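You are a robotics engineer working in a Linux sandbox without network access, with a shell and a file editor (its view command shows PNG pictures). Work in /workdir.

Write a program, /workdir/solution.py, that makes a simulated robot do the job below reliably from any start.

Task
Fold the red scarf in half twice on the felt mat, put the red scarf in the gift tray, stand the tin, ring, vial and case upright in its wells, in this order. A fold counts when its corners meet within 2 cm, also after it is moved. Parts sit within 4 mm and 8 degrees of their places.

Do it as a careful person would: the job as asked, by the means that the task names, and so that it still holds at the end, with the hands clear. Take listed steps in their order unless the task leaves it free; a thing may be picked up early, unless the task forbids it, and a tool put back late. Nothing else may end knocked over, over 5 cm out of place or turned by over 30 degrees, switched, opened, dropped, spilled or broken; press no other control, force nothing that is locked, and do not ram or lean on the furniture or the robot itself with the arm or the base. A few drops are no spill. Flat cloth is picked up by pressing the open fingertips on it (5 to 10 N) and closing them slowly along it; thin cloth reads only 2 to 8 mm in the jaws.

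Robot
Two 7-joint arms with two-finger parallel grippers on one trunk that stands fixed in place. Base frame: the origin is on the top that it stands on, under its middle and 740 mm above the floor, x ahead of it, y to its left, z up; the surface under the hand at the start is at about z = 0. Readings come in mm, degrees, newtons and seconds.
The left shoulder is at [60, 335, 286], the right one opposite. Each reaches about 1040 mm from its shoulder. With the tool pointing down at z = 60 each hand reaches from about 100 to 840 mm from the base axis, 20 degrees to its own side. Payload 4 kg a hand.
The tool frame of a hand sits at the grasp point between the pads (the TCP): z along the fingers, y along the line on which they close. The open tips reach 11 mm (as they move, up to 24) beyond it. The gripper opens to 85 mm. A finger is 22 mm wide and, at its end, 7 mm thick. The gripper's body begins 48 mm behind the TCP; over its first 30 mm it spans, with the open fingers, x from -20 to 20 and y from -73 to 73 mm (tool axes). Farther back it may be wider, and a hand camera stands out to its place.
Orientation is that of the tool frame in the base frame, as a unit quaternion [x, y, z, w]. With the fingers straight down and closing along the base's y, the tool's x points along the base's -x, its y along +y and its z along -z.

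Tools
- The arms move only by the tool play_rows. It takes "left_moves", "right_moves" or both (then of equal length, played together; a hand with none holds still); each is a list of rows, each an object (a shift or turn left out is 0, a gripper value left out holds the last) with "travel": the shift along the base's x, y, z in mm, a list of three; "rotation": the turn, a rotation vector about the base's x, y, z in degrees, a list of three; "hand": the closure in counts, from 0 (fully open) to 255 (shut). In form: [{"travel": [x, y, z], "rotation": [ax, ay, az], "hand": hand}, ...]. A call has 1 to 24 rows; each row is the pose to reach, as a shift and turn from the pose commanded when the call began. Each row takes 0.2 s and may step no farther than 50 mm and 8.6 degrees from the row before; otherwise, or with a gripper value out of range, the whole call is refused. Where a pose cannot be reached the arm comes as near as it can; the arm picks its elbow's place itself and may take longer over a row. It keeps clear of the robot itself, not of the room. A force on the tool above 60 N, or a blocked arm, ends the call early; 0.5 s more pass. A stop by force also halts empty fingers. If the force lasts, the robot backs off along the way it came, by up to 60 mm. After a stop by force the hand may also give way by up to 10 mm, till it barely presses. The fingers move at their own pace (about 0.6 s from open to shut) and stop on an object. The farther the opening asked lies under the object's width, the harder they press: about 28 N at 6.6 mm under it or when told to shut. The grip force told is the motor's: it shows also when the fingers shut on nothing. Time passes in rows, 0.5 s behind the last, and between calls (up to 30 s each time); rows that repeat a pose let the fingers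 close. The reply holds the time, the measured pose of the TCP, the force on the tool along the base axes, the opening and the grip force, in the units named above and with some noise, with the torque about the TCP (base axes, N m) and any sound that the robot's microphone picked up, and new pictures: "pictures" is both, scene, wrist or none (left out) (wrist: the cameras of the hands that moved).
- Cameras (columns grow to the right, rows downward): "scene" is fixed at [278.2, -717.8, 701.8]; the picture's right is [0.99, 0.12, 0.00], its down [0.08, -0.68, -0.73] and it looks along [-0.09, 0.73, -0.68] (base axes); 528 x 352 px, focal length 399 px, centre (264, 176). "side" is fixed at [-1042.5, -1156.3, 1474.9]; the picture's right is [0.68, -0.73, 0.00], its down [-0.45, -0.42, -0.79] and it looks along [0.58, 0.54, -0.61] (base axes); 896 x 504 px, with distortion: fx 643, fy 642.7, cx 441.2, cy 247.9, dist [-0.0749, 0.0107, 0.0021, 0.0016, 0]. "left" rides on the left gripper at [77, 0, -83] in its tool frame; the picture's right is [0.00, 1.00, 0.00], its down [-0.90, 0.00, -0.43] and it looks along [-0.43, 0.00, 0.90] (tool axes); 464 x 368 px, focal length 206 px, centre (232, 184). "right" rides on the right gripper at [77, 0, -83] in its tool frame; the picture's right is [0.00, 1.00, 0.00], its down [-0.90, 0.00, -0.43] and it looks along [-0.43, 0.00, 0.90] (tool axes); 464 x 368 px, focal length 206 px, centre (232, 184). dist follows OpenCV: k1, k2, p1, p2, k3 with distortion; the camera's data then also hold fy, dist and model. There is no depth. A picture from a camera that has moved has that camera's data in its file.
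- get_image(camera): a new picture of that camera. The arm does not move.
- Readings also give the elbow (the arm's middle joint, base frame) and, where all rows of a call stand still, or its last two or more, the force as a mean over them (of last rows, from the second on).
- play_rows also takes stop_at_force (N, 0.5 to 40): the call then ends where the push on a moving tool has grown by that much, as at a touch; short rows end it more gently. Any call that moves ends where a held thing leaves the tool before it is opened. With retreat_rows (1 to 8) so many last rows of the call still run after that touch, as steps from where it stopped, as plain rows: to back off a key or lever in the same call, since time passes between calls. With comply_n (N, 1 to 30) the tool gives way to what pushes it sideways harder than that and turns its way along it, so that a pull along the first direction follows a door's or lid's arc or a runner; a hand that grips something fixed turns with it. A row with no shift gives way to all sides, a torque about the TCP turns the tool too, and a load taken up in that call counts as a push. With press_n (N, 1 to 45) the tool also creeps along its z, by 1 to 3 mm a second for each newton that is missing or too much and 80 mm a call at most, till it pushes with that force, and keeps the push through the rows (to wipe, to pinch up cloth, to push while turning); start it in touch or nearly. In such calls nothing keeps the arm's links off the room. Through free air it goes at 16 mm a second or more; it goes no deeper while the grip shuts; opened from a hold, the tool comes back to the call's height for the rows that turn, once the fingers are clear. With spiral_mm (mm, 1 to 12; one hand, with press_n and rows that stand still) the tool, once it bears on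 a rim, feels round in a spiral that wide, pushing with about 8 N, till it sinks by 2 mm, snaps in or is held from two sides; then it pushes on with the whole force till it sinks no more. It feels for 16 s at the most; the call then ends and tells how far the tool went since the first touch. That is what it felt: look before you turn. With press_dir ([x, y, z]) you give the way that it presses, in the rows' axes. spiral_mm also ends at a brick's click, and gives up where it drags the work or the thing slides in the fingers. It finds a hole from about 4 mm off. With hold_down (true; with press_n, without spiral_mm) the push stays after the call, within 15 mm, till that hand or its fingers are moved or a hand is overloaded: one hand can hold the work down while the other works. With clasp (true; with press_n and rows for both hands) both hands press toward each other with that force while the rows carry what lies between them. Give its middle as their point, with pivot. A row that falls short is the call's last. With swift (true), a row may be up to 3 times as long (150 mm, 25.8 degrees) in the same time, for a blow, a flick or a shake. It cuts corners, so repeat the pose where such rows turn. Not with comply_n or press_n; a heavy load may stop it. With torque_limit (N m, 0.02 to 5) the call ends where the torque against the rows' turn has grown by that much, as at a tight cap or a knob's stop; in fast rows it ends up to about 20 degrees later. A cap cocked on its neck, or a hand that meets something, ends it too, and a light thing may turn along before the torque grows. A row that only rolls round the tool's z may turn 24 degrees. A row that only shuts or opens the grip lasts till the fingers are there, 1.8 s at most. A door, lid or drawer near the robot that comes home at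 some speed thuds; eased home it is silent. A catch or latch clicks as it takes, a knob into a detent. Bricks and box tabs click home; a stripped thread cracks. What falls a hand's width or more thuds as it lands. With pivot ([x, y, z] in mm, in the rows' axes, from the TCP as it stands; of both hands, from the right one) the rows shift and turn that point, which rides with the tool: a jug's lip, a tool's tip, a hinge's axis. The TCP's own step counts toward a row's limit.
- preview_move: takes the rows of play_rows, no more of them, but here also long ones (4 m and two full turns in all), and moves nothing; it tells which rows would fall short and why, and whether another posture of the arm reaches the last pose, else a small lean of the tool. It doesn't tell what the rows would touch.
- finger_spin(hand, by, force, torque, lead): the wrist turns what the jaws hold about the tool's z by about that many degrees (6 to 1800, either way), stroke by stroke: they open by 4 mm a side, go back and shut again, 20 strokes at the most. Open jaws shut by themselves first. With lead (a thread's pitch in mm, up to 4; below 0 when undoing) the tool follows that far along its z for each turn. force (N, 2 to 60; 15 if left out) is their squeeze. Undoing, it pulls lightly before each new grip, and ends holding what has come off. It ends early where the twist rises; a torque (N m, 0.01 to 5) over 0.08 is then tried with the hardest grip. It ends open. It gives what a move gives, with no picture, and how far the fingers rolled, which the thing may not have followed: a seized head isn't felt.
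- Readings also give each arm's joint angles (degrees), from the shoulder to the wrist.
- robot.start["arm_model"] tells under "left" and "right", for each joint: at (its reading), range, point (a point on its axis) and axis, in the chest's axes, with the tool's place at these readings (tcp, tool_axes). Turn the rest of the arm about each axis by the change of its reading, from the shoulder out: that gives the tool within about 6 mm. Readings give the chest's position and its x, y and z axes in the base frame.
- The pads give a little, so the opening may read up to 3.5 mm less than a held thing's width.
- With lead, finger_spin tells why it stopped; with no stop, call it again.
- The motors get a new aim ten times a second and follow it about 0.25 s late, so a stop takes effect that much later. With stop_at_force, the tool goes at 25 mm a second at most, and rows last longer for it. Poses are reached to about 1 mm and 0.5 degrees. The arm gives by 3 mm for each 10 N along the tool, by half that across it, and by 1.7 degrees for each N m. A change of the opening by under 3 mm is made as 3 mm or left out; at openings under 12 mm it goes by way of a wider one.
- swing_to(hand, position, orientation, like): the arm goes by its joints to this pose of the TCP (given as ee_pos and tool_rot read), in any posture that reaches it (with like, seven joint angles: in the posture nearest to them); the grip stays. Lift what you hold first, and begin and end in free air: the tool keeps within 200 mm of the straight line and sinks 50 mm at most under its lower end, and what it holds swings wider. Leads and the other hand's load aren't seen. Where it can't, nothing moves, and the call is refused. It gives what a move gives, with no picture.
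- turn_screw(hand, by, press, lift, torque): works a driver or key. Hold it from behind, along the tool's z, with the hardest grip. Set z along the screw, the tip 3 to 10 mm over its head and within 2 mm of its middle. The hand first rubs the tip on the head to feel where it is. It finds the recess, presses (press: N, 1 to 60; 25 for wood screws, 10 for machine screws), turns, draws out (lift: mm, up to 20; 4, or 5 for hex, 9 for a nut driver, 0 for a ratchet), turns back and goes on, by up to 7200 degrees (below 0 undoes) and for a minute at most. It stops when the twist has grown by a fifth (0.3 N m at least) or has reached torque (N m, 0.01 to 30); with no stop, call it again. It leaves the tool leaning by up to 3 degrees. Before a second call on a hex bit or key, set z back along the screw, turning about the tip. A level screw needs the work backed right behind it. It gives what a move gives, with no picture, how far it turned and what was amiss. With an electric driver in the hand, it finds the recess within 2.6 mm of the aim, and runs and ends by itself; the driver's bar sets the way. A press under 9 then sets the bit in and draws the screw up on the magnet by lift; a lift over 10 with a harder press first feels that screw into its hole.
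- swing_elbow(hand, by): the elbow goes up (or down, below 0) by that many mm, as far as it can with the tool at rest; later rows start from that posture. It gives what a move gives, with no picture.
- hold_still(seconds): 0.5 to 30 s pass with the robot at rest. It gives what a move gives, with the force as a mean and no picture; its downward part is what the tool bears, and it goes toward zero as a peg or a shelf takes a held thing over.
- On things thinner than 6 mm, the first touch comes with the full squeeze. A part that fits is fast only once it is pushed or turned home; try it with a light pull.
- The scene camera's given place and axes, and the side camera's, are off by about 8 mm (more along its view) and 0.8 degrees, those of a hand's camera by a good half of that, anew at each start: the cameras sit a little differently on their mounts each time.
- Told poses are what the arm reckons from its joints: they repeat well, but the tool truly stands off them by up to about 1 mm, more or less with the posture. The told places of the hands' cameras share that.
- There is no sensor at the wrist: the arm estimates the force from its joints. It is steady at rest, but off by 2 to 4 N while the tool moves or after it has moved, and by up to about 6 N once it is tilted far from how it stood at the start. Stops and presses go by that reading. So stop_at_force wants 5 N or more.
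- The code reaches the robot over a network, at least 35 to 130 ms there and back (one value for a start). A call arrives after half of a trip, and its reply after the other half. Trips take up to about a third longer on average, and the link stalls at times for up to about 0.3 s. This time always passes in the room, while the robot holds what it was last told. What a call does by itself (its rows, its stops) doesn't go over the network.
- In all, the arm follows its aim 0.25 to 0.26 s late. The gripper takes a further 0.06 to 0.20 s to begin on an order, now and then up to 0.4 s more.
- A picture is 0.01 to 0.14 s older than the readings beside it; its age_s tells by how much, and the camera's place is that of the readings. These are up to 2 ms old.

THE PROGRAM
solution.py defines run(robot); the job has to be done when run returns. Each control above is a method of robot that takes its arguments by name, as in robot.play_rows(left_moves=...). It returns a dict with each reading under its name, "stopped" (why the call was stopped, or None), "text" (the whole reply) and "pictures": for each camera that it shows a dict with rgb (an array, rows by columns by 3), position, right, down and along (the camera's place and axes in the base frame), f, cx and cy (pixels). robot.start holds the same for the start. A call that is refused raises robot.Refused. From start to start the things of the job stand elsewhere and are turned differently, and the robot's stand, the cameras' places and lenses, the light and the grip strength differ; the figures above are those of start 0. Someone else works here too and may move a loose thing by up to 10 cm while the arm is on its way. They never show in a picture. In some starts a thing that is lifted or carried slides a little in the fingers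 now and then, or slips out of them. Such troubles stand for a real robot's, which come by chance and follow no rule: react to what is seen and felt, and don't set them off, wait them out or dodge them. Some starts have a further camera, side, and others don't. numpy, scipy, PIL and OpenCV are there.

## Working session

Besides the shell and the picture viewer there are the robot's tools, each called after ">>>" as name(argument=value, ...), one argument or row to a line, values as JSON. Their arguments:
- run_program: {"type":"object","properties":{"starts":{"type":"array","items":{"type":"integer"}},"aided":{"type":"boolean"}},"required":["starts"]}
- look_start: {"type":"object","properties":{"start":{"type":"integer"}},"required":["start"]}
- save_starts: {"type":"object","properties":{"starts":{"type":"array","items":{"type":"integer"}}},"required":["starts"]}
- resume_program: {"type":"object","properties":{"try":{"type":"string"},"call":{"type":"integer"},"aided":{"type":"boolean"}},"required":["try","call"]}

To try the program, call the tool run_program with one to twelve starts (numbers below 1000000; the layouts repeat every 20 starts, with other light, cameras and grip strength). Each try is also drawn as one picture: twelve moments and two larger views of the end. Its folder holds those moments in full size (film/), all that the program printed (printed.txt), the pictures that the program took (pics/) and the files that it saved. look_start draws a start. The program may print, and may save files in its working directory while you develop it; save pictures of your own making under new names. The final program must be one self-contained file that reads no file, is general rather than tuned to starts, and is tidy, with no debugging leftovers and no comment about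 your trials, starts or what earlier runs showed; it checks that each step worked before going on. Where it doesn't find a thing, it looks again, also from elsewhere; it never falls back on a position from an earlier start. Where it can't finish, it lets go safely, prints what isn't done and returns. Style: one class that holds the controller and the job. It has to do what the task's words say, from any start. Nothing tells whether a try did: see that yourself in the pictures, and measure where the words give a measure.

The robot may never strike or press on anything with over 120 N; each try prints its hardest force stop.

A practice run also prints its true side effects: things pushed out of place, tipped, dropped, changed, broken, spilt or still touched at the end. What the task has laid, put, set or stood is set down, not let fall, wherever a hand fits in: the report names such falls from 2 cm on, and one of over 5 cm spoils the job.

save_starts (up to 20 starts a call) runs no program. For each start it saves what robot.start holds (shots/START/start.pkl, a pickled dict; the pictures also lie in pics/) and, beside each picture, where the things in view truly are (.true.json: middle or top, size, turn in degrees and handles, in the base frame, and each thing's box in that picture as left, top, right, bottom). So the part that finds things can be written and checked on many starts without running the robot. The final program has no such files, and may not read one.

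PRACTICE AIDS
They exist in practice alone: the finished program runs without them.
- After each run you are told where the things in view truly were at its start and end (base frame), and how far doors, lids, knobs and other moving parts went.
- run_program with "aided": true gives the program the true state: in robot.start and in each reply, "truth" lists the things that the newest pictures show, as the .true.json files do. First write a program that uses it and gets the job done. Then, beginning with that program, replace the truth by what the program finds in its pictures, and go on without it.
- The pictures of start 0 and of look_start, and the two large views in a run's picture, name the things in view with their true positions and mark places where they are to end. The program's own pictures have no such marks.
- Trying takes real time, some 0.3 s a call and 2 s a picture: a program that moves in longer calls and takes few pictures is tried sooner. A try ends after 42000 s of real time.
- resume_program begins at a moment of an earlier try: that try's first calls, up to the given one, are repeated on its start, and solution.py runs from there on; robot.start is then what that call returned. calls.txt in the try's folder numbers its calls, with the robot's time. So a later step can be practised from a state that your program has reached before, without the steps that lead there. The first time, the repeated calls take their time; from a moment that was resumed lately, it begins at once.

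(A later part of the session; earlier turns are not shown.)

```bash
cd /workdir; ls; ls dev; wc -l dev/p*.py; cat dev/p0_head.py dev/p1_motion.py
```

```text
an.py
dev
lg.py
pics
pred.py
runs
sheet.py
shots
solution.py
start0
tbl.py
MUJOCO_LOG.TXT
__pycache__
base.py
build.py
core.py
crop.py
dbg.py
ex.py
exp.py
fold.py
lib.py
mounts.pkl
p0_head.py
p1_motion.py
p2_vision.py
p3_cloth.py
p4_parts.py
sim.py
sim2.py
t1.py
t2.py
t3.py
t4.py
t5.py
tc.py
tv1.py
vis0.py
viz.py
wrap.py
   61 dev/p0_head.py
  188 dev/p1_motion.py
  255 dev/p2_vision.py
  199 dev/p3_cloth.py
  217 dev/p4_parts.py
  920 total
"""Fold the red scarf twice, lay it in the gift tray and stand four parts in the tray's wells.

Lengths are in mm, angles in degrees, forces in newtons, all in the base frame unless said otherwise.
A hand's yaw is 0 with its camera toward -x and its jaws closing along y; its tilt leans it toward its camera.
The pose of a thing is (x, y, z of its foot, roll, pitch, yaw).
"""
import cv2
import numpy as np
from scipy.ndimage import map_coordinates, maximum_filter
from scipy.optimize import least_squares
from scipy.spatial.transform import Rotation as Rot

SIDES = {"left": 1, "right": -1}
UP = np.array([0.0, 0.0, 1.0])
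DOWN = Rot.from_quat([0, 1, 0, 0])
WRIST = 309.0                   # from the TCP back to the wrist's centre
NEAR, FAR = 258.0, 712.0        # distances of the wrist from the shoulder at which the arm works well

SCARF, MAT = 360.0, 3.5         # side of the scarf, height at which it lies
PINCH, HALF = 161.0, 159.0      # from the scarf's middle to each hand when it pinches, and when it carries
FLIP_SLOPE = 26.0               # of the arc on which the second fold is turned over
BITE = 20.0                     # from the folded scarf's open corner to the fingers that take it
INSERT_TOP, WELL_FLOOR = 16.0, 8.0
BAY = 147.0                     # from the row of wells to the middle of the tray's free bay
PARTS = {                       # width, height, place of the well along the row; in the order of the task
    "tin": (50.0, 25.0, 74.0),
    "ring": (32.0, 26.0, 16.5),
    "vial": (23.0, 42.0, -27.5),
    "case": (44.0, 29.0, -77.0),
}
OPEN_BY = 16.0                  # the jaws come down this much wider than the part
HOVERS = (110.0, 55.0)          # heights over the grasp from which a part is looked at
CARRY = 50.0                    # height of a carried part's foot

# Pictures are read in three tones: log brightness, log red over green and log blue over green.
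LIGHT, RED, BLUE = np.eye(3)
CUES = {    # the tone in which a part stands out, that patch's size and height, and its ranges of red and blue
    "tin": (RED + BLUE, 20.0, 25.0, (0.04, 0.65), (-0.14, 0.22)),
    "ring": (-LIGHT, 9.0, 26.0, (0.11, 1.2), (-1.3, -0.08)),
    "vial": (-RED - 0.5 * BLUE, 8.0, 24.0, (-1.0, 0.15), (-1.5, -0.2)),
    "case": (BLUE - RED, 24.0, 22.0, (-0.8, -0.04), (0.15, 1.2)),
}
SURE = {"tin": 0.45, "ring": 0.86, "vial": 0.48, "case": 0.5}       # share of its edges that must show


class Job:
    """Controller and job. A step that cannot be done raises RuntimeError, which work() reports."""

    def __init__(self, robot):
        self.robot = robot
        self.now = robot.start
        self.model = {s: {k: np.array(v, float) for k, v in robot.start["arm_model"][s].items()} for s in SIDES}
        self.chest = np.array(robot.start["chest position"], float)
        self.chest_axes = np.array(robot.start["chest axes"], float).T
        self.shoulder = {s: self.chest + self.chest_axes @ (self.model[s]["point"][0] * (1, 1, 0)) for s in SIDES}
        self.mount = {s: np.zeros(6) for s in SIDES}
        self.scarf = {}
        self.insert = None
        self.loose = {}
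        self.done = []

    # ------------------------------------------------------------------ readings and kinematics

    def call(self, name, **args):
        self.now = getattr(self.robot, name)(**args)
        return self.now

    def pos(self, side):
        return np.array(self.now[side + "_ee_pos"], float)

    def ori(self, side):
        return Rot.from_quat(self.now[side + "_tool_rot"])

    def width(self, side):
        return float(self.now[side + "_width"])

    @staticmethod
    def tool(yaw, tilt=0.0):
        return Rot.from_euler("z", yaw, degrees=True) * DOWN * Rot.from_euler("y", -tilt, degrees=True)

    @staticmethod
    def counts(width):
        return int(round(np.clip(255 * (1 - width / 85.0), 0, 255)))

    @staticmethod
    def tip(width):
        """How far the fingertips reach beyond the TCP at this opening."""
        return 24.0 - 13.0 * (width / 85.0) ** 2

    def wrist(self, side, pos, rot):
        """The wrist's centre, seen from the shoulder."""
        return pos - WRIST * rot.apply(UP) - self.shoulder[side]

    def strain(self, side, pos, rot):
        """How far the wrist would be outside the room in which the arm works well."""
        reach = self.wrist(side, pos, rot)
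        distance = np.linalg.norm(reach)
        return max(0.0, NEAR - distance, distance - FAR, 190.0 - np.linalg.norm(reach[:2]))

    def leaning(self, side, pos, yaw, toward=None):
        """The pose at pos that leans no more than its reach asks, along the arm or along the bearing given."""
        pos = np.array(pos, float)
        toward = self.bearing(pos - self.shoulder[side]) if toward is None else toward
        hinge = np.r_[self.heading(toward + 90), 0]
        turns = [Rot.from_rotvec(hinge * np.radians(lean)) * self.tool(yaw) for lean in sorted(range(-36, 37), key=abs)]
        return pos, min(turns, key=lambda rot: self.strain(side, pos, rot))

    def within(self, side, point, least, most):
        """The point, shifted along the arm until it lies between these distances from the shoulder."""
        out = point - self.shoulder[side][:2]
        return point + out * (np.clip(np.linalg.norm(out), least, most) / np.linalg.norm(out) - 1)

    def chain(self, side, joints):
        """TCP, tool axes, and a point and the axis of each joint."""
        model = self.model[side]
        turn, shift = self.chest_axes, self.chest
        points, axes = np.empty((7, 3)), np.empty((7, 3))
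        steps = Rot.from_rotvec(model["axis"] * np.radians(joints - model["at"])[:, None]).as_matrix()
        for i in range(7):
            points[i] = turn @ model["point"][i] + shift
            axes[i] = turn @ model["axis"][i]
            turn = turn @ steps[i]
            shift = points[i] - turn @ model["point"][i]
        return turn @ model["tcp"] + shift, turn @ model["tool_axes"].T, points, axes

    def posture(self, side, pos, rot):
        """Joint angles that reach a pose with the elbow up, or None."""
        model, goal = self.model[side], rot.as_matrix()
        low, high = model["range"].T + np.array([[1.5], [-1.5]])
        joints = np.array([self.bearing(self.wrist(side, pos, rot)) * np.sign(model["axis"][0][2]), 25, 0, 100, 0, 55, 0])
        _, facing, _, axes = self.chain(side, joints)
        twist = Rot.from_matrix(goal @ facing.T).as_quat()
        joints[6] = (np.degrees(2 * np.arctan2(twist[:3] @ axes[6], twist[3])) + 180) % 360 - 180
        for step in range(60):
            joints = np.clip(joints, low, high)
            tcp, facing, points, axes = self.chain(side, joints)
            error = np.r_[(pos - tcp) / 300.0, Rot.from_matrix(goal @ facing.T).as_rotvec()]
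            if step > 5 and np.abs(error).max() < 2e-3:
                return joints
            jacobian = np.vstack([np.cross(axes, tcp - points).T / 300.0, axes.T])
            inverse = jacobian.T @ np.linalg.inv(jacobian @ jacobian.T + 2e-3 * np.eye(6))
            upright = -0.3 * np.radians(joints) * (np.arange(7) == 2) * (step < 25)
            change = inverse @ error + upright - inverse @ (jacobian @ upright)
            joints = joints + np.degrees(change * min(1.0, 0.4 / max(np.abs(change).max(), 1e-9)))
        return None

    def stance(self, side, pos, rot):
        """A pose as the wrist's radius and bearing about the shoulder, height, unwrapped yaw and the hand's lean."""
        reach = self.wrist(side, pos, rot)
        _, _, z, w = (DOWN.inv() * rot).as_quat()
        bearing = self.bearing(reach)
        yaw = bearing + (-np.degrees(2 * np.arctan2(z, w)) - bearing) % 360
        lean = np.degrees((self.tool(yaw).inv() * rot).as_rotvec())
        return np.r_[np.linalg.norm(reach[:2]), bearing, pos[2], yaw, lean[:2]]

    def from_stance(self, side, stance):
        radius, bearing, z, yaw = stance[:4]
        rot = self.tool(yaw) * Rot.from_rotvec(np.radians(np.r_[stance[4:], 0]))
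        return np.r_[self.shoulder[side][:2] + radius * self.heading(bearing) + WRIST * rot.apply(UP)[:2], z], rot

    # ------------------------------------------------------------------ moving

    def rows(self, rows, **options):
        return self.call("play_rows", **{side + "_moves": r for side, r in rows.items()}, **options)

    def grip(self, sides, *widths):
        self.rows({side: [{"hand": self.counts(w)} for w in widths] for side in sides})

    def spaced(self, paths, step):
        """Rows of poses through the waypoints of each hand; a waypoint is a position or (position, rotation)."""
        last = {side: (self.pos(side), self.ori(side)) for side in paths}
        rows = []
        for waypoints in zip(*paths.values()):
            goal = {s: w if isinstance(w, tuple) else (w, last[s][1]) for s, w in zip(paths, waypoints)}
            legs = {s: (goal[s][0] - last[s][0], (goal[s][1] * last[s][1].inv()).as_rotvec()) for s in paths}
            count = max(1, *(int(np.ceil(max(np.linalg.norm(shift) / step, np.degrees(np.linalg.norm(turn)) / 8.0)))
                             for shift, turn in legs.values()))
            rows += [{s: (last[s][0] + f * shift, Rot.from_rotvec(f * turn) * last[s][1])
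                      for s, (shift, turn) in legs.items()} for f in np.arange(1, count + 1) / count]
            last = goal
        return rows

    def near(self, side, pos, rot, distance=6.0):
        return (np.linalg.norm(self.pos(side) - pos) < distance
                and np.degrees((rot * self.ori(side).inv()).magnitude()) < distance / 2)

    def follow(self, rows, grip=None, **options):
        """Plays rows of poses; tells whether the hands got through them."""
        hand = {} if grip is None else {"hand": self.counts(grip)}
        while rows:
            batch, rows = rows[:24], rows[24:]
            moves = {}
            for side in batch[0]:
                here, back = self.pos(side), self.ori(side).inv()
                moves[side] = [{"travel": (row[side][0] - here).tolist(),
                                "rotation": np.degrees((row[side][1] * back).as_rotvec()).tolist(), **hand}
                               for row in batch]
            if self.rows(moves, **options)["stopped"] or not all(self.near(s, *p, 8.0) for s, p in batch[-1].items()):
                return False
            rows = rows and self.spaced({side: [row[side] for row in rows] for side in rows[0]}, 49.0)
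        return True

    def move(self, paths, step=45.0, **options):
        return self.follow(self.spaced(paths, step), **options)

    def swing(self, side, pos, rot):
        """Goes by the joints, to an elbow-up posture where there is one."""
        like = self.posture(side, pos, rot)
        try:
            self.call("swing_to", hand=side, position=pos.tolist(), orientation=rot.as_quat().tolist(),
                      **({} if like is None else {"like": like.tolist()}))
        except self.robot.Refused:
            return False
        return self.near(side, pos, rot)

    def round_shoulder(self, side, pos, rot, **options):
        """Goes round the shoulder, the way that keeps the wrist within its reach and its range of turn."""
        start, end = self.stance(side, self.pos(side), self.ori(side)), self.stance(side, pos, rot)
        span = end - start
        length = np.linalg.norm([span[0], np.radians(span[1]) * max(start[0], end[0]), span[2]])
        count = int(max(length / 40, np.linalg.norm(span[3:]) / 7.5)) + 1
        return self.move({side: [self.from_stance(side, start + span * (k + 1) / count) for k in range(count)]},
                         step=48.0, **options)

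    def travel(self, side, pos, rot, **options):
        """Takes an empty hand through free air."""
        if self.round_shoulder(side, pos, rot, **options):
            return True
        self.rise(side, 200.0)
        return (self.swing(side, np.r_[pos[:2], max(pos[2], 160.0)], rot)
                and self.move({side: [(pos, rot)]}, **options))

    def rise(self, side, z, **options):
        if self.pos(side)[2] < z - 3:
            self.move({side: [np.r_[self.pos(side)[:2], z]]}, **options)

    def view_from(self, side, point, z, yaw):
        """A view from a pose in free air, or None where the hand does not get there."""
        if self.travel(side, *self.leaning(side, np.r_[point, z], yaw), grip=85.0):
            return self.look(side)
        return None

    def park(self, side):
        """Takes a hand up and over to its own side of the scarf."""
        sign = SIDES[side]
        aside = sign * max(335.0, sign * self.scarf[side][1] + 200.0)
        if not self.travel(side, *self.leaning(side, [350.0, aside, 360.0], 180.0), grip=85.0):
            raise RuntimeError(f"the {side} hand cannot get out of the way")
```

```bash
cd /workdir; cat dev/p3_cloth.py
```

```text
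    # ------------------------------------------------------------------ finding the work

    def survey(self):
        """Finds the scarf and the tray, and learns from the scarf's hem how each camera sits on its hand."""
        for side, sign in SIDES.items():
            self.rise(side, 330.0, grip=85.0)
        for side, sign in SIDES.items():
            if not self.swing(side, *self.leaning(side, [380.0, sign * 270.0, 400.0], 180.0)):
                raise RuntimeError(f"the {side} hand cannot get over the table")
        views = {side: [self.look(side)] for side in SIDES}
        square = self.flat_scarf(views["left"] + views["right"])
        for side, point in (("left", (420, 100)), ("left", (420, 480)), ("right", (420, -100)), ("right", (420, -480))):
            if square is None:
                views[side] += filter(None, [self.view_from(side, point, 400.0, 180.0)])
                square = self.flat_scarf(views[side][-1:])
        if square is None:
            raise RuntimeError("the flat scarf is not in sight")
        self.scarf = {side: square for side in SIDES}
        self.park("right")
        for side in SIDES:
            self.study_scarf(side, views[side])
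            self.park(side)
        self.find_tray(self.mounted(views["right"][0], self.mount["right"]))

    def study_scarf(self, side, views):
        sign = SIDES[side]
        for _ in range(3):
            middle, angle = self.scarf[side][:2], self.scarf[side][2]
            for offset, z, yaw, reach in (((0, 0), 340, 180, 590), ((0, 150), 200, 180 + 90 * sign, 620),
                                          ((110, 160), 140, 180, 660), ((-90, 120), 220, 180 - 90 * sign, 620)):
                point = self.within(side, middle + self.turned([offset[0], sign * offset[1]], angle), 220, reach)
                views = views + list(filter(None, [self.view_from(side, point, z, yaw + angle)]))
            mount, square, error = self.calibrate(views, self.scarf[side])
            if error < 1.5 and len(views) > 2:
                self.mount[side], self.scarf[side] = mount, square
                return
            views, self.scarf[side] = [], square
        raise RuntimeError("the views of the scarf do not agree")

    def find_tray(self, view=None):
        """Finds the insert from above, then measures its wells from two sides."""
        rough = view and self.find_insert(view)
        for point in ((380, -200), (330, -450), (250, -650), (520, -400)):
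            if rough is None:
                view = self.view_from("right", point, 380.0, 180.0)
                rough = view and self.find_insert(view)
        if rough is None:
            raise RuntimeError("the gift tray is not in sight")
        self.insert = rough

    # ------------------------------------------------------------------ handling cloth

    def press(self, rows, force):
        self.rows(rows, press_n=force, press_dir=[0, 0, -1])

    def pinch(self, spots, opening, force, stride):
        """Presses the open fingertips on at each hand's (point, yaw) and closes them along the mat."""
        landing = MAT + 0.3 + self.tip(opening)
        if not self.move({side: [(np.r_[point, landing + above], self.tool(yaw)) for above in (30, 1)]
                          for side, (point, yaw) in spots.items()}, grip=opening):
            raise RuntimeError("the fingers cannot get down to the scarf")
        self.press({side: [{}] * 4 for side in spots}, force)
        for _ in range(3):
            start = max(self.width(side) for side in spots)
            if start < 15:
                break
            widths = np.linspace(start, 10 if stride < 10 else 12, max(1, round((start - 10) / stride)) + 1)[1:]
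            self.press({side: [{"hand": self.counts(w), "travel": [0, 0, self.tip(w) - self.tip(start)]}
                               for w in widths] for side in spots}, force)
            if force > 12:
                force = 8
                self.press({side: [{}] * 3 for side in spots}, force)
        self.grip(spots, 0)

    def carry_cloth(self, paths, step):
        """Moves hands that hold cloth. A stop for a lost load counts only if the jaws are empty too."""
        rows = self.spaced(paths, step)
        for _ in range(4):
            arrived = self.follow(rows)
            if min(self.width(side) for side in paths) < 0.25:
                raise RuntimeError("the scarf slipped out of the fingers")
            if arrived:
                return
            side = next(iter(paths))
            passed = int(np.argmin([np.linalg.norm(row[side][0] - self.pos(side)) for row in rows]))
            rows = self.spaced({side: [row[side] for row in rows[passed:]] for side in paths}, 49.0)
        raise RuntimeError("the hands cannot carry the scarf on")

    def cloth_outline(self, view, z):
        """The scarf's outline on the level z, without the stretches that the fingers or the picture's edge cut."""
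        contours = cv2.findContours(self.cloth(view), cv2.RETR_EXTERNAL, cv2.CHAIN_APPROX_NONE)[0]
        if not contours or len(contours[0]) < 40:
            raise RuntimeError("the scarf is not where it was laid")
        return self.ground(view, contours[0][:, 0].astype(float), z)

    def corner(self, outline, outward):
        """The corner of an outline that points along this bearing."""
        along, across = self.turned(outline, -outward).T
        band = across[(along < along.max() - 8) & (along > along.max() - 22)]
        return self.turned([along.max(), (band.min() + band.max()) / 2], outward)

    def fold_once(self):
        """Lifts the scarf by the middles of two opposite edges and lays it down halved. Both hands keep hold."""
        middle, angle = self.scarf["left"][:2], self.scarf["left"][2]
        spots = {side: (self.scarf[side][:2] + self.turned([0, sign * PINCH], self.scarf[side][2]), 276.0 + angle)
                 for side, sign in SIDES.items()}
        for side, (point, yaw) in spots.items():
            if not self.travel(side, np.r_[point, 130.0], self.tool(yaw)):
                raise RuntimeError("the scarf's edge is out of reach")
        empty = list(SIDES)
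        for _ in range(3):
            self.pinch({side: spots[side] for side in empty}, 33.0, 42.0, 4.0)
            empty = [side for side in SIDES if self.width(side) < 1.0]
            if not empty:
                break
            self.move({side: [self.pos(side) + 25 * UP] for side in empty})
            self.grip(empty, 33.0)
        else:
            raise RuntimeError("the fingers get no hold of the scarf")

        def both(waypoints):
            return {side: [self.leaning(side, np.r_[point + self.turned([0, sign * HALF], angle), z],
                                        270.0 + angle, 90.0 + angle) for point, z in waypoints]
                    for side, sign in SIDES.items()}

        hang = middle + self.turned([590.0 - middle[0], np.clip(100.0 - middle[1], -25, 110)], angle)
        self.carry_cloth(both([(middle, 100), (middle, 235), ((middle + hang) / 2, 235), (hang, 235)]), 35.0)
        self.rows({side: [{}] * 5 for side in SIDES})
        back = -self.heading(angle)
        self.carry_cloth(both([(hang + back * run, z) for run, z in ((30, 222), (55, 190), (255, 50), (280, 36))]), 25.0)
        return hang + back * 280, angle

    def fold_again(self, crease, angle):
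        """The left hand turns its end of the crease over onto the other one."""
        def at(x, y, z):
            return np.r_[crease + self.turned([x, y], angle), z]

        self.grip(["right"], 26.0)
        self.move({"right": [at(-5, -HALF, 110)]})
        view = self.view_from("right", self.within("right", at(150, -100, 0)[:2], 250, 640), 240.0, 180.0 + angle)
        outline = self.turned(self.cloth_outline(view, MAT + 1) - crease, -angle)
        far, near = self.corner(outline, 45.0), self.corner(outline, -45.0)
        shift = self.flip_shift(far, near)
        self.travel("right", *self.leaning("right", at(110, -HALF - 300, 240), 180.0))
        path = []
        for phase in np.arange(1, 13) / 12:
            bulge, drift = 0.9 * HALF * np.sin(np.pi * phase), 50.0 * phase
            ahead, up = bulge * self.heading(FLIP_SLOPE) + (drift, 0.7 * drift)
            path.append((at(ahead + phase * shift[0], HALF * np.cos(np.pi * phase) + phase * shift[1], 36 + up),
                         self.tool(270.0 + angle - 180 * phase)))
        self.carry_cloth({"left": path + [at(shift[0], shift[1] - HALF, 40)]}, 25.0)
        self.grip(["left"], 26.0)
        self.move({"left": [self.pos("left") + 70 * UP, at(80, -60, 190)]})
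        self.park("left")
        return at(near[0], near[1], 0)[:2]

    def flip_shift(self, far, near):
        return np.array([0.0, 2.0])

    def stow_scarf(self, corner, angle):
        """Takes all four layers at the open corner, with a finger on each side of it, and lays them in the bay."""
        yaw = 135.0 + angle
        inward = self.heading(yaw)
        for _ in range(3):
            view = self.view_from("right", corner + inward * BITE, 130.0, yaw)
            corner = self.corner(self.cloth_outline(view, MAT + 1.5), yaw + 180) + 2.5 * inward
            spot = corner + inward * BITE
            self.pinch({"right": (spot, yaw)}, 85.0, 10.0, 25.0)
            self.move({"right": [np.r_[spot + inward * 5, 45], np.r_[spot + inward * 35, 75]]}, step=20.0)
            view = self.look("right")
            left_behind = np.linalg.norm(self.cloth_outline(view, MAT) - spot, axis=1).min() < 15
            if self.width("right") > 0.25 and not left_behind:
                break
            self.move({"right": [np.r_[spot + inward * 5, 45], np.r_[spot, 31]]}, step=20.0)
            self.grip(["right"], 15, 25, 35)
            self.rise("right", 110.0)
        else:
            raise RuntimeError("the fingers do not get all layers of the scarf")
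        length = 240.0 - BITE
        bay = self.insert[:2] + self.turned([0, BAY], self.insert[5])
        trail = max((self.insert[5] + a for a in (135.0, 225.0)),
                    key=lambda a: np.linalg.norm(bay + 120 * self.heading(a) - self.shoulder["right"][:2]))
        hang, forward, run = bay + 120 * self.heading(trail), -self.heading(trail), 238.0 - BITE
        self.carry_cloth({"right": [self.leaning("right", np.r_[spot + inward * out, z], yaw)
                                    for out, z in ((120, 200), (150, length + 80))]}, 30.0)
        start = self.stance("right", self.pos("right"), self.ori("right"))
        end = self.stance("right", *self.leaning("right", np.r_[hang, length + 80], trail))
        self.carry_cloth({"right": [self.from_stance("right", start + f * (end - start))
                                    for f in np.arange(1, 5) / 4]}, 30.0)
        self.rows({"right": [{}] * 5})
        self.carry_cloth({"right": [self.leaning("right", np.r_[hang + forward * x, z], trail)
                                    for x, z in ((0, length + 35), (20, length + 5), (run - 35, 62), (run, 31))]}, 20.0)
        self.grip(["right"], 15, 25, 35)
        self.move({"right": [self.pos("right") + 30 * UP, np.r_[hang + forward * (run - 25), 110]]})
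        view = self.view_from("right", self.within("right", bay + forward * 40, 260, 640), 220.0, trail)
        x, y = np.array([self.in_tray_frame(p) for p in self.cloth_outline(view, 10.0)]).T
        if np.abs(x).max() > 118 or np.abs(y - BAY).max() > 118:
            raise RuntimeError("the scarf does not lie inside the tray's bay")
```

```bash
cd /workdir; cat dev/p2_vision.py
```

```text
    # ------------------------------------------------------------------ pictures

    @staticmethod
    def develop(picture):
        """A view: the picture's tones and the camera as the arm tells it."""
        rgb = np.asarray(picture["rgb"], np.float32)
        logs = np.log(cv2.GaussianBlur(rgb, (0, 0), 0.6) + 6)
        return {"tones": np.dstack([logs.mean(2), logs[..., 0] - logs[..., 1], logs[..., 2] - logs[..., 1]]),
                "redness": rgb[..., 0] - rgb[..., 1],
                "told": (np.array(picture["position"], float),
                         np.array([picture[k] for k in ("right", "down", "along")], float).T),
                "f": picture["f"], "centre": np.array([picture["cx"], picture["cy"]]) - 0.5}

    @staticmethod
    def mounted(view, mount):
        """The view with its camera corrected by a shift and a turn on its mount."""
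        eye, axes = view["told"]
        return dict(view, eye=eye + axes @ mount[:3], axes=axes @ Rot.from_rotvec(np.radians(mount[3:])).as_matrix())

    def look(self, side):
        reply = self.rows({side: [{}]}, pictures="wrist")
        return self.mounted(self.develop(reply["pictures"][side]), self.mount[side])

    @staticmethod
    def project(view, points):
        local = (points - view["eye"]) @ view["axes"]
        return view["f"] * local[..., :2] / np.maximum(local[..., 2:], 1e-3) + view["centre"]

    @staticmethod
    def ground(view, pixels, z):
        """Where the rays through these pixels meet the level z; rays that do not go down end far away."""
        rays = np.c_[(pixels - view["centre"]) / view["f"], np.ones(len(pixels))] @ view["axes"].T
        return view["eye"][:2] + rays[:, :2] * (z - view["eye"][2]) / np.minimum(rays[:, 2:], -1e-3)

    @staticmethod
    def sample(image, pixels):
        """Values between the pixels; NaN outside the picture."""
        if image.ndim == 3:
            return np.stack([Job.sample(image[..., k], pixels) for k in range(3)], -1)
        return map_coordinates(image, [pixels[..., 1], pixels[..., 0]], order=1, cval=np.nan)

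    @staticmethod
    def heading(angle):
        return np.array([np.cos(np.radians(angle)), np.sin(np.radians(angle))])

    @staticmethod
    def bearing(vector):
        return float(np.degrees(np.arctan2(vector[1], vector[0])))

    @staticmethod
    def turned(vectors, angle):
        c, s = Job.heading(angle)
        return np.asarray(vectors, float) @ np.array([[c, s], [-s, c]])

    # ------------------------------------------------------------------ seeing the scarf

    @staticmethod
    def cloth(view):
        """Mask of the largest red patch, with the dots of its pattern filled."""
        tones = view["tones"]
        red = ((tones[..., 1] > 0.65) & (tones[..., 2] > -0.25)).astype(np.uint8)
        red = cv2.morphologyEx(red, cv2.MORPH_CLOSE, np.ones((9, 9), np.uint8))
        patches = cv2.findContours(red, cv2.RETR_EXTERNAL, cv2.CHAIN_APPROX_NONE)[0]
        mask = np.zeros_like(red)
        if patches:
            cv2.drawContours(mask, [max(patches, key=cv2.contourArea)], 0, 1, -1)
        return mask

    def hem(self, view):
        """Pixels, to a fraction, at which the scarf borders on the mat."""
        contours = cv2.findContours(self.cloth(view), cv2.RETR_EXTERNAL, cv2.CHAIN_APPROX_NONE)[0]
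        if not contours or len(contours[0]) < 40:
            return np.empty((0, 2))
        border = contours[0][:, 0].astype(float)
        along = np.roll(border, -4, 0) - np.roll(border, 4, 0)
        outward = np.c_[-along[:, 1], along[:, 0]] / np.maximum(np.linalg.norm(along, axis=1), 1e-6)[:, None]
        probes = border[:, None] + np.arange(-3, 3.01, 0.5)[:, None] * outward[:, None]
        redness, tones = self.sample(view["redness"], probes), self.sample(view["tones"], probes)
        inner, outer = redness[:, :3].max(1), redness[:, -1]
        on_mat = ((tones[:, -1, 0] > tones[:, 0, 0] - 0.35) & (tones[:, -1, 1] < 0.25) & (tones[:, -1, 2] > -0.35)
                  & (inner - outer > 20))
        share = np.clip((redness - outer[:, None]) / np.maximum(inner - outer, 1)[:, None], 0, 1)
        return (border + (0.5 * share[:, 3:].sum(1) - 1.75)[:, None] * outward)[on_mat]

    def flat_scarf(self, views):
        """Rough middle and angle of the flat scarf, or None unless all of it shows."""
        points = np.vstack([self.ground(v, self.hem(v), MAT) for v in views]).astype(np.float32)
        if len(points) < 100:
            return None
        middle, size, angle = cv2.minAreaRect(points)
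        if np.abs(np.array(size) - SCARF).max() > 30:
            return None
        return np.r_[middle, (angle + 45) % 90 - 45]

    def calibrate(self, views, square):
        """Finds the camera's mount and the scarf's square that agree best with its hem in all views."""
        hems = [self.hem(v)[::2] for v in views]

        def misfit(x):
            points = np.vstack([self.ground(self.mounted(v, x[:6]), h, MAT) for v, h in zip(views, hems)])
            return np.r_[np.abs(self.turned(points - x[6:8], -x[8])).max(1) - x[9] / 2, x[:3] / 5, x[3:6] / 0.5]

        rough = least_squares(misfit, np.r_[np.zeros(6), square, SCARF], loss="soft_l1", f_scale=5)
        fine = least_squares(misfit, rough.x, loss="cauchy", f_scale=0.6)
        errors = np.split(np.abs(fine.fun[:-6]), np.cumsum([len(h) for h in hems])[:-1])
        return fine.x[:6], fine.x[6:9], max(np.percentile(e, 70) for e in errors if len(e))

    # ------------------------------------------------------------------ seeing rigid things
    # A thing is drawn as edge points: place, direction, and the mix of tones that rises by 1 to the right of it.

    @staticmethod
    def arc(radius, z, rise, middle=(0.0, 0.0), toward=0.0, span=360.0, count=32):
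        angles = np.radians(toward + ((np.arange(count) + 0.5) / count - 0.5) * span)
        c, s = np.cos(angles), np.sin(angles)
        return np.c_[middle[0] + radius * c, middle[1] + radius * s, np.full(count, z), -s, c, np.zeros(count),
                     np.tile(rise, (count, 1))]

    @staticmethod
    def stroke(start, end, rise, count=8):
        start, span = np.array(start, float), np.subtract(end, start)
        return np.c_[start + np.linspace(0.14, 0.86, count)[:, None] * span,
                     np.tile(np.r_[span / np.linalg.norm(span), rise], (count, 1))]

    def square(self, side, z, rises, middle=(0.0, 0.0)):
        corners = [np.r_[self.heading(90 * k - 45) * side / 2 ** 0.5 + middle, z] for k in range(5)]
        return np.vstack([self.stroke(a, b, rise, 10) for a, b, rise in zip(corners, corners[1:], rises)])

    def drawing(self, name, eye):
        """The edges of a thing, in its own frame, that a camera at eye sees."""
        if name == "tin":
            return np.vstack([self.arc(24.1, 25.0, -BLUE / 0.13), self.arc(20.5, 25.0, -RED / 0.08)])
        if name == "ring":
            return self.arc(10.55, 26.3, LIGHT / 0.3)
        if name == "vial":
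            near = self.bearing(eye)
            flank = 11.1 * self.heading(near + 90)
            return np.vstack([self.arc(8.6, 31.3, (-RED - 0.2 * LIGHT) / 0.2, toward=near, span=130, count=16),
                              self.arc(9.85, 41.4, -LIGHT / 0.15, toward=near, span=170, count=12),
                              self.stroke(np.r_[flank, 0], np.r_[flank, 30], (RED + 0.2 * LIGHT) / 0.15),
                              self.stroke(np.r_[-flank, 30], np.r_[-flank, 0], (RED + 0.2 * LIGHT) / 0.15)])
        if name == "case":
            walls = [eye[:2] @ self.heading(90 * k) > 22 + 0.05 * eye[2] for k in range(4)]
            return self.square(44.0, 29.0, [-LIGHT / 0.3 if shows else (RED - BLUE) / 0.35 for shows in walls])
        edges = [self.stroke((106, 41.4, INSERT_TOP), (-106, 41.4, INSERT_TOP), (LIGHT - RED) / 0.3, 24)]
        for part, (width, _, place) in PARTS.items():
            if part in self.done:
                continue
            if part == "case":
                edges.append(self.square(width + 2, INSERT_TOP, [LIGHT / 0.12] * 4, (place, 0)))
            else:
                edges.append(self.arc(width / 2 + 1, INSERT_TOP, LIGHT / 0.12, (place, 0)))
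        return np.vstack(edges)

    @staticmethod
    def attitude(pose):
        return Rot.from_euler("zyx", pose[:2:-1], degrees=True)

    def seen_edges(self, view, name, pose):
        return self.drawing(name, self.attitude(pose).inv().apply(view["eye"] - pose[:3]))

    def imaged(self, view, edges, pose):
        """Pixels of the edge points of a thing at this pose, and the normals there."""
        turn = self.attitude(pose).as_matrix().T
        points = edges[:, :3] @ turn + pose[:3]
        pixels = self.project(view, points)
        along = self.project(view, points + 0.5 * edges[:, 3:6] @ turn) - pixels
        return pixels, np.c_[-along[:, 1], along[:, 0]] / np.maximum(np.linalg.norm(along, axis=1), 1e-9)[:, None]

    def contrast(self, view, edges, pixels, normals):
        step = self.sample(view["tones"], pixels + normals) - self.sample(view["tones"], pixels - normals)
        return np.nan_to_num((step * edges[:, 6:]).sum(-1))

    def snap(self, view, name, pose, reach):
        """Slides a thing's drawing over the picture by up to reach pixels; gives the best pose and its support."""
        edges = self.seen_edges(view, name, pose)
        pixels, normals = self.imaged(view, edges, pose)
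        grid = np.arange(-reach, reach + 0.1, max(1.0, reach / 8))
        shifts = np.stack(np.meshgrid(grid, grid), -1).reshape(-1, 2)
        support = np.clip(self.contrast(view, edges, pixels + shifts[:, None], normals), -1, 1).mean(1)
        level = pose[2] + edges[:, 2].mean()
        anchor = self.project(view, np.r_[pose[:2], level])
        place = self.ground(view, anchor + shifts[[support.argmax()]], level)[0]
        return np.r_[place, pose[2:]], support.max()

    def fit(self, views, name, pose, free=None, reaches=(4, 2)):
        """Draws a thing onto the nearest edges in the views; gives its pose and the share of it that shows."""
        pose = np.array(pose, float)
        free = list(free or ((0, 1, 5) if name in ("case", "insert") else (0, 1)))
        for reach in reaches:
            matches = []
            for view in views:
                edges = self.seen_edges(view, name, pose)
                pixels, normals = self.imaged(view, edges, pose)
                steps = np.arange(-reach - 0.5, reach + 0.51, 0.5)
                rise = self.contrast(view, edges, pixels + steps[:, None, None] * normals, normals)
                best = (rise * np.exp(-0.5 * (steps[:, None] / reach) ** 2))[1:-1].argmax(0) + 1
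                before, peak, after = (rise[best + k, np.arange(len(best))] for k in (-1, 0, 1))
                nudge = np.clip(0.25 * (after - before) / np.maximum(2 * peak - before - after, 1e-6), -0.5, 0.5)
                matches.append((view, edges, pixels + (steps[best] + nudge)[:, None] * normals, normals,
                                np.sqrt(np.clip(peak, 0, 1))))

            def misfit(change, start=pose, matches=matches):
                trial = start.copy()
                trial[free] += change
                return np.concatenate([((self.imaged(v, e, trial)[0] - found) * n).sum(1) * weight
                                       for v, e, found, n, weight in matches] + [change / 100])

            pose[free] += least_squares(misfit, np.zeros(len(free)), loss="cauchy", f_scale=reach / 5).x
        rises = [self.contrast(v, e, *self.imaged(v, e, pose)) for v, e, *_ in matches]
        return pose, float(np.clip(np.concatenate(rises), -1, 1).mean())

    def find_insert(self, view):
        """Pose of the purple insert, its y toward the tray's bay, or None."""
        tones = view["tones"]
        purple = ((tones[..., 1] > 0.17) & (tones[..., 1] < 0.55) & (tones[..., 2] > 0.11)).astype(np.uint8)
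        purple = cv2.morphologyEx(purple, cv2.MORPH_OPEN, np.ones((3, 3), np.uint8))
        for patch in cv2.findContours(purple, cv2.RETR_EXTERNAL, cv2.CHAIN_APPROX_NONE)[0]:
            points = self.ground(view, patch[:, 0].astype(float), INSERT_TOP).astype(np.float32)
            middle, size, angle = cv2.minAreaRect(points)
            if 180 < max(size) < 230 and 50 < min(size) < 100:
                angle += 90 * (size[1] > size[0])
                starts = [self.snap(view, "insert", np.r_[middle, 0, 0, 0, (a + 180) % 360 - 180], 8)[0]
                          for a in (angle, angle + 180)]
                pose, support = max((self.fit([view], "insert", p) for p in starts), key=lambda found: found[1])
                if support > 0.35:
                    return pose
        return None

    def in_tray_frame(self, point):
        return self.turned(point[:2] - self.insert[:2], -self.insert[5])

    def find_part(self, view, name, near=None, within=130.0):
        """Pose of a part that stands on the table beside the tray (and within reach of near), or None."""
        tone, size, level, reds, blues = CUES[name]
        scale = view["f"] / (view["eye"][2] - level)
        cue = (view["tones"] @ tone).astype(np.float32)
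        blobs = cv2.GaussianBlur(cue, (0, 0), 0.5 * size * scale) - cv2.GaussianBlur(cue, (0, 0), 1.2 * size * scale)
        _, red, blue = cv2.split(cv2.GaussianBlur(view["tones"], (0, 0), 1.0))
        tinted = (reds[0] < red) & (red < reds[1]) & (blues[0] < blue) & (blue < blues[1])
        rows, columns = np.nonzero((blobs == maximum_filter(blobs, 7)) & (blobs > 0.02) & tinted)
        order = np.argsort(-blobs[rows, columns])
        starts = []
        for place in self.ground(view, np.c_[columns, rows][order].astype(float), level):
            x, y = self.in_tray_frame(place)
            if (abs(x) < 109 and -44 < y < 256) or abs(x) > 450 or not -245 < y < 260:
                continue
            if near is None or np.linalg.norm(place - near[:2]) < within:
                starts += [self.snap(view, name, np.r_[place, 0, 0, 0, yaw], round(12 * scale))
                           for yaw in (range(0, 90, 10) if name == "case" else (0,))]
            if len(starts) >= 30:
                break
        fits = [self.fit([view], name, pose) for pose, _ in sorted(starts, key=lambda start: -start[1])[:3]]
        pose, support = max(fits, key=lambda found: found[1], default=(None, 0))
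        return pose if support > SURE[name] else None
```

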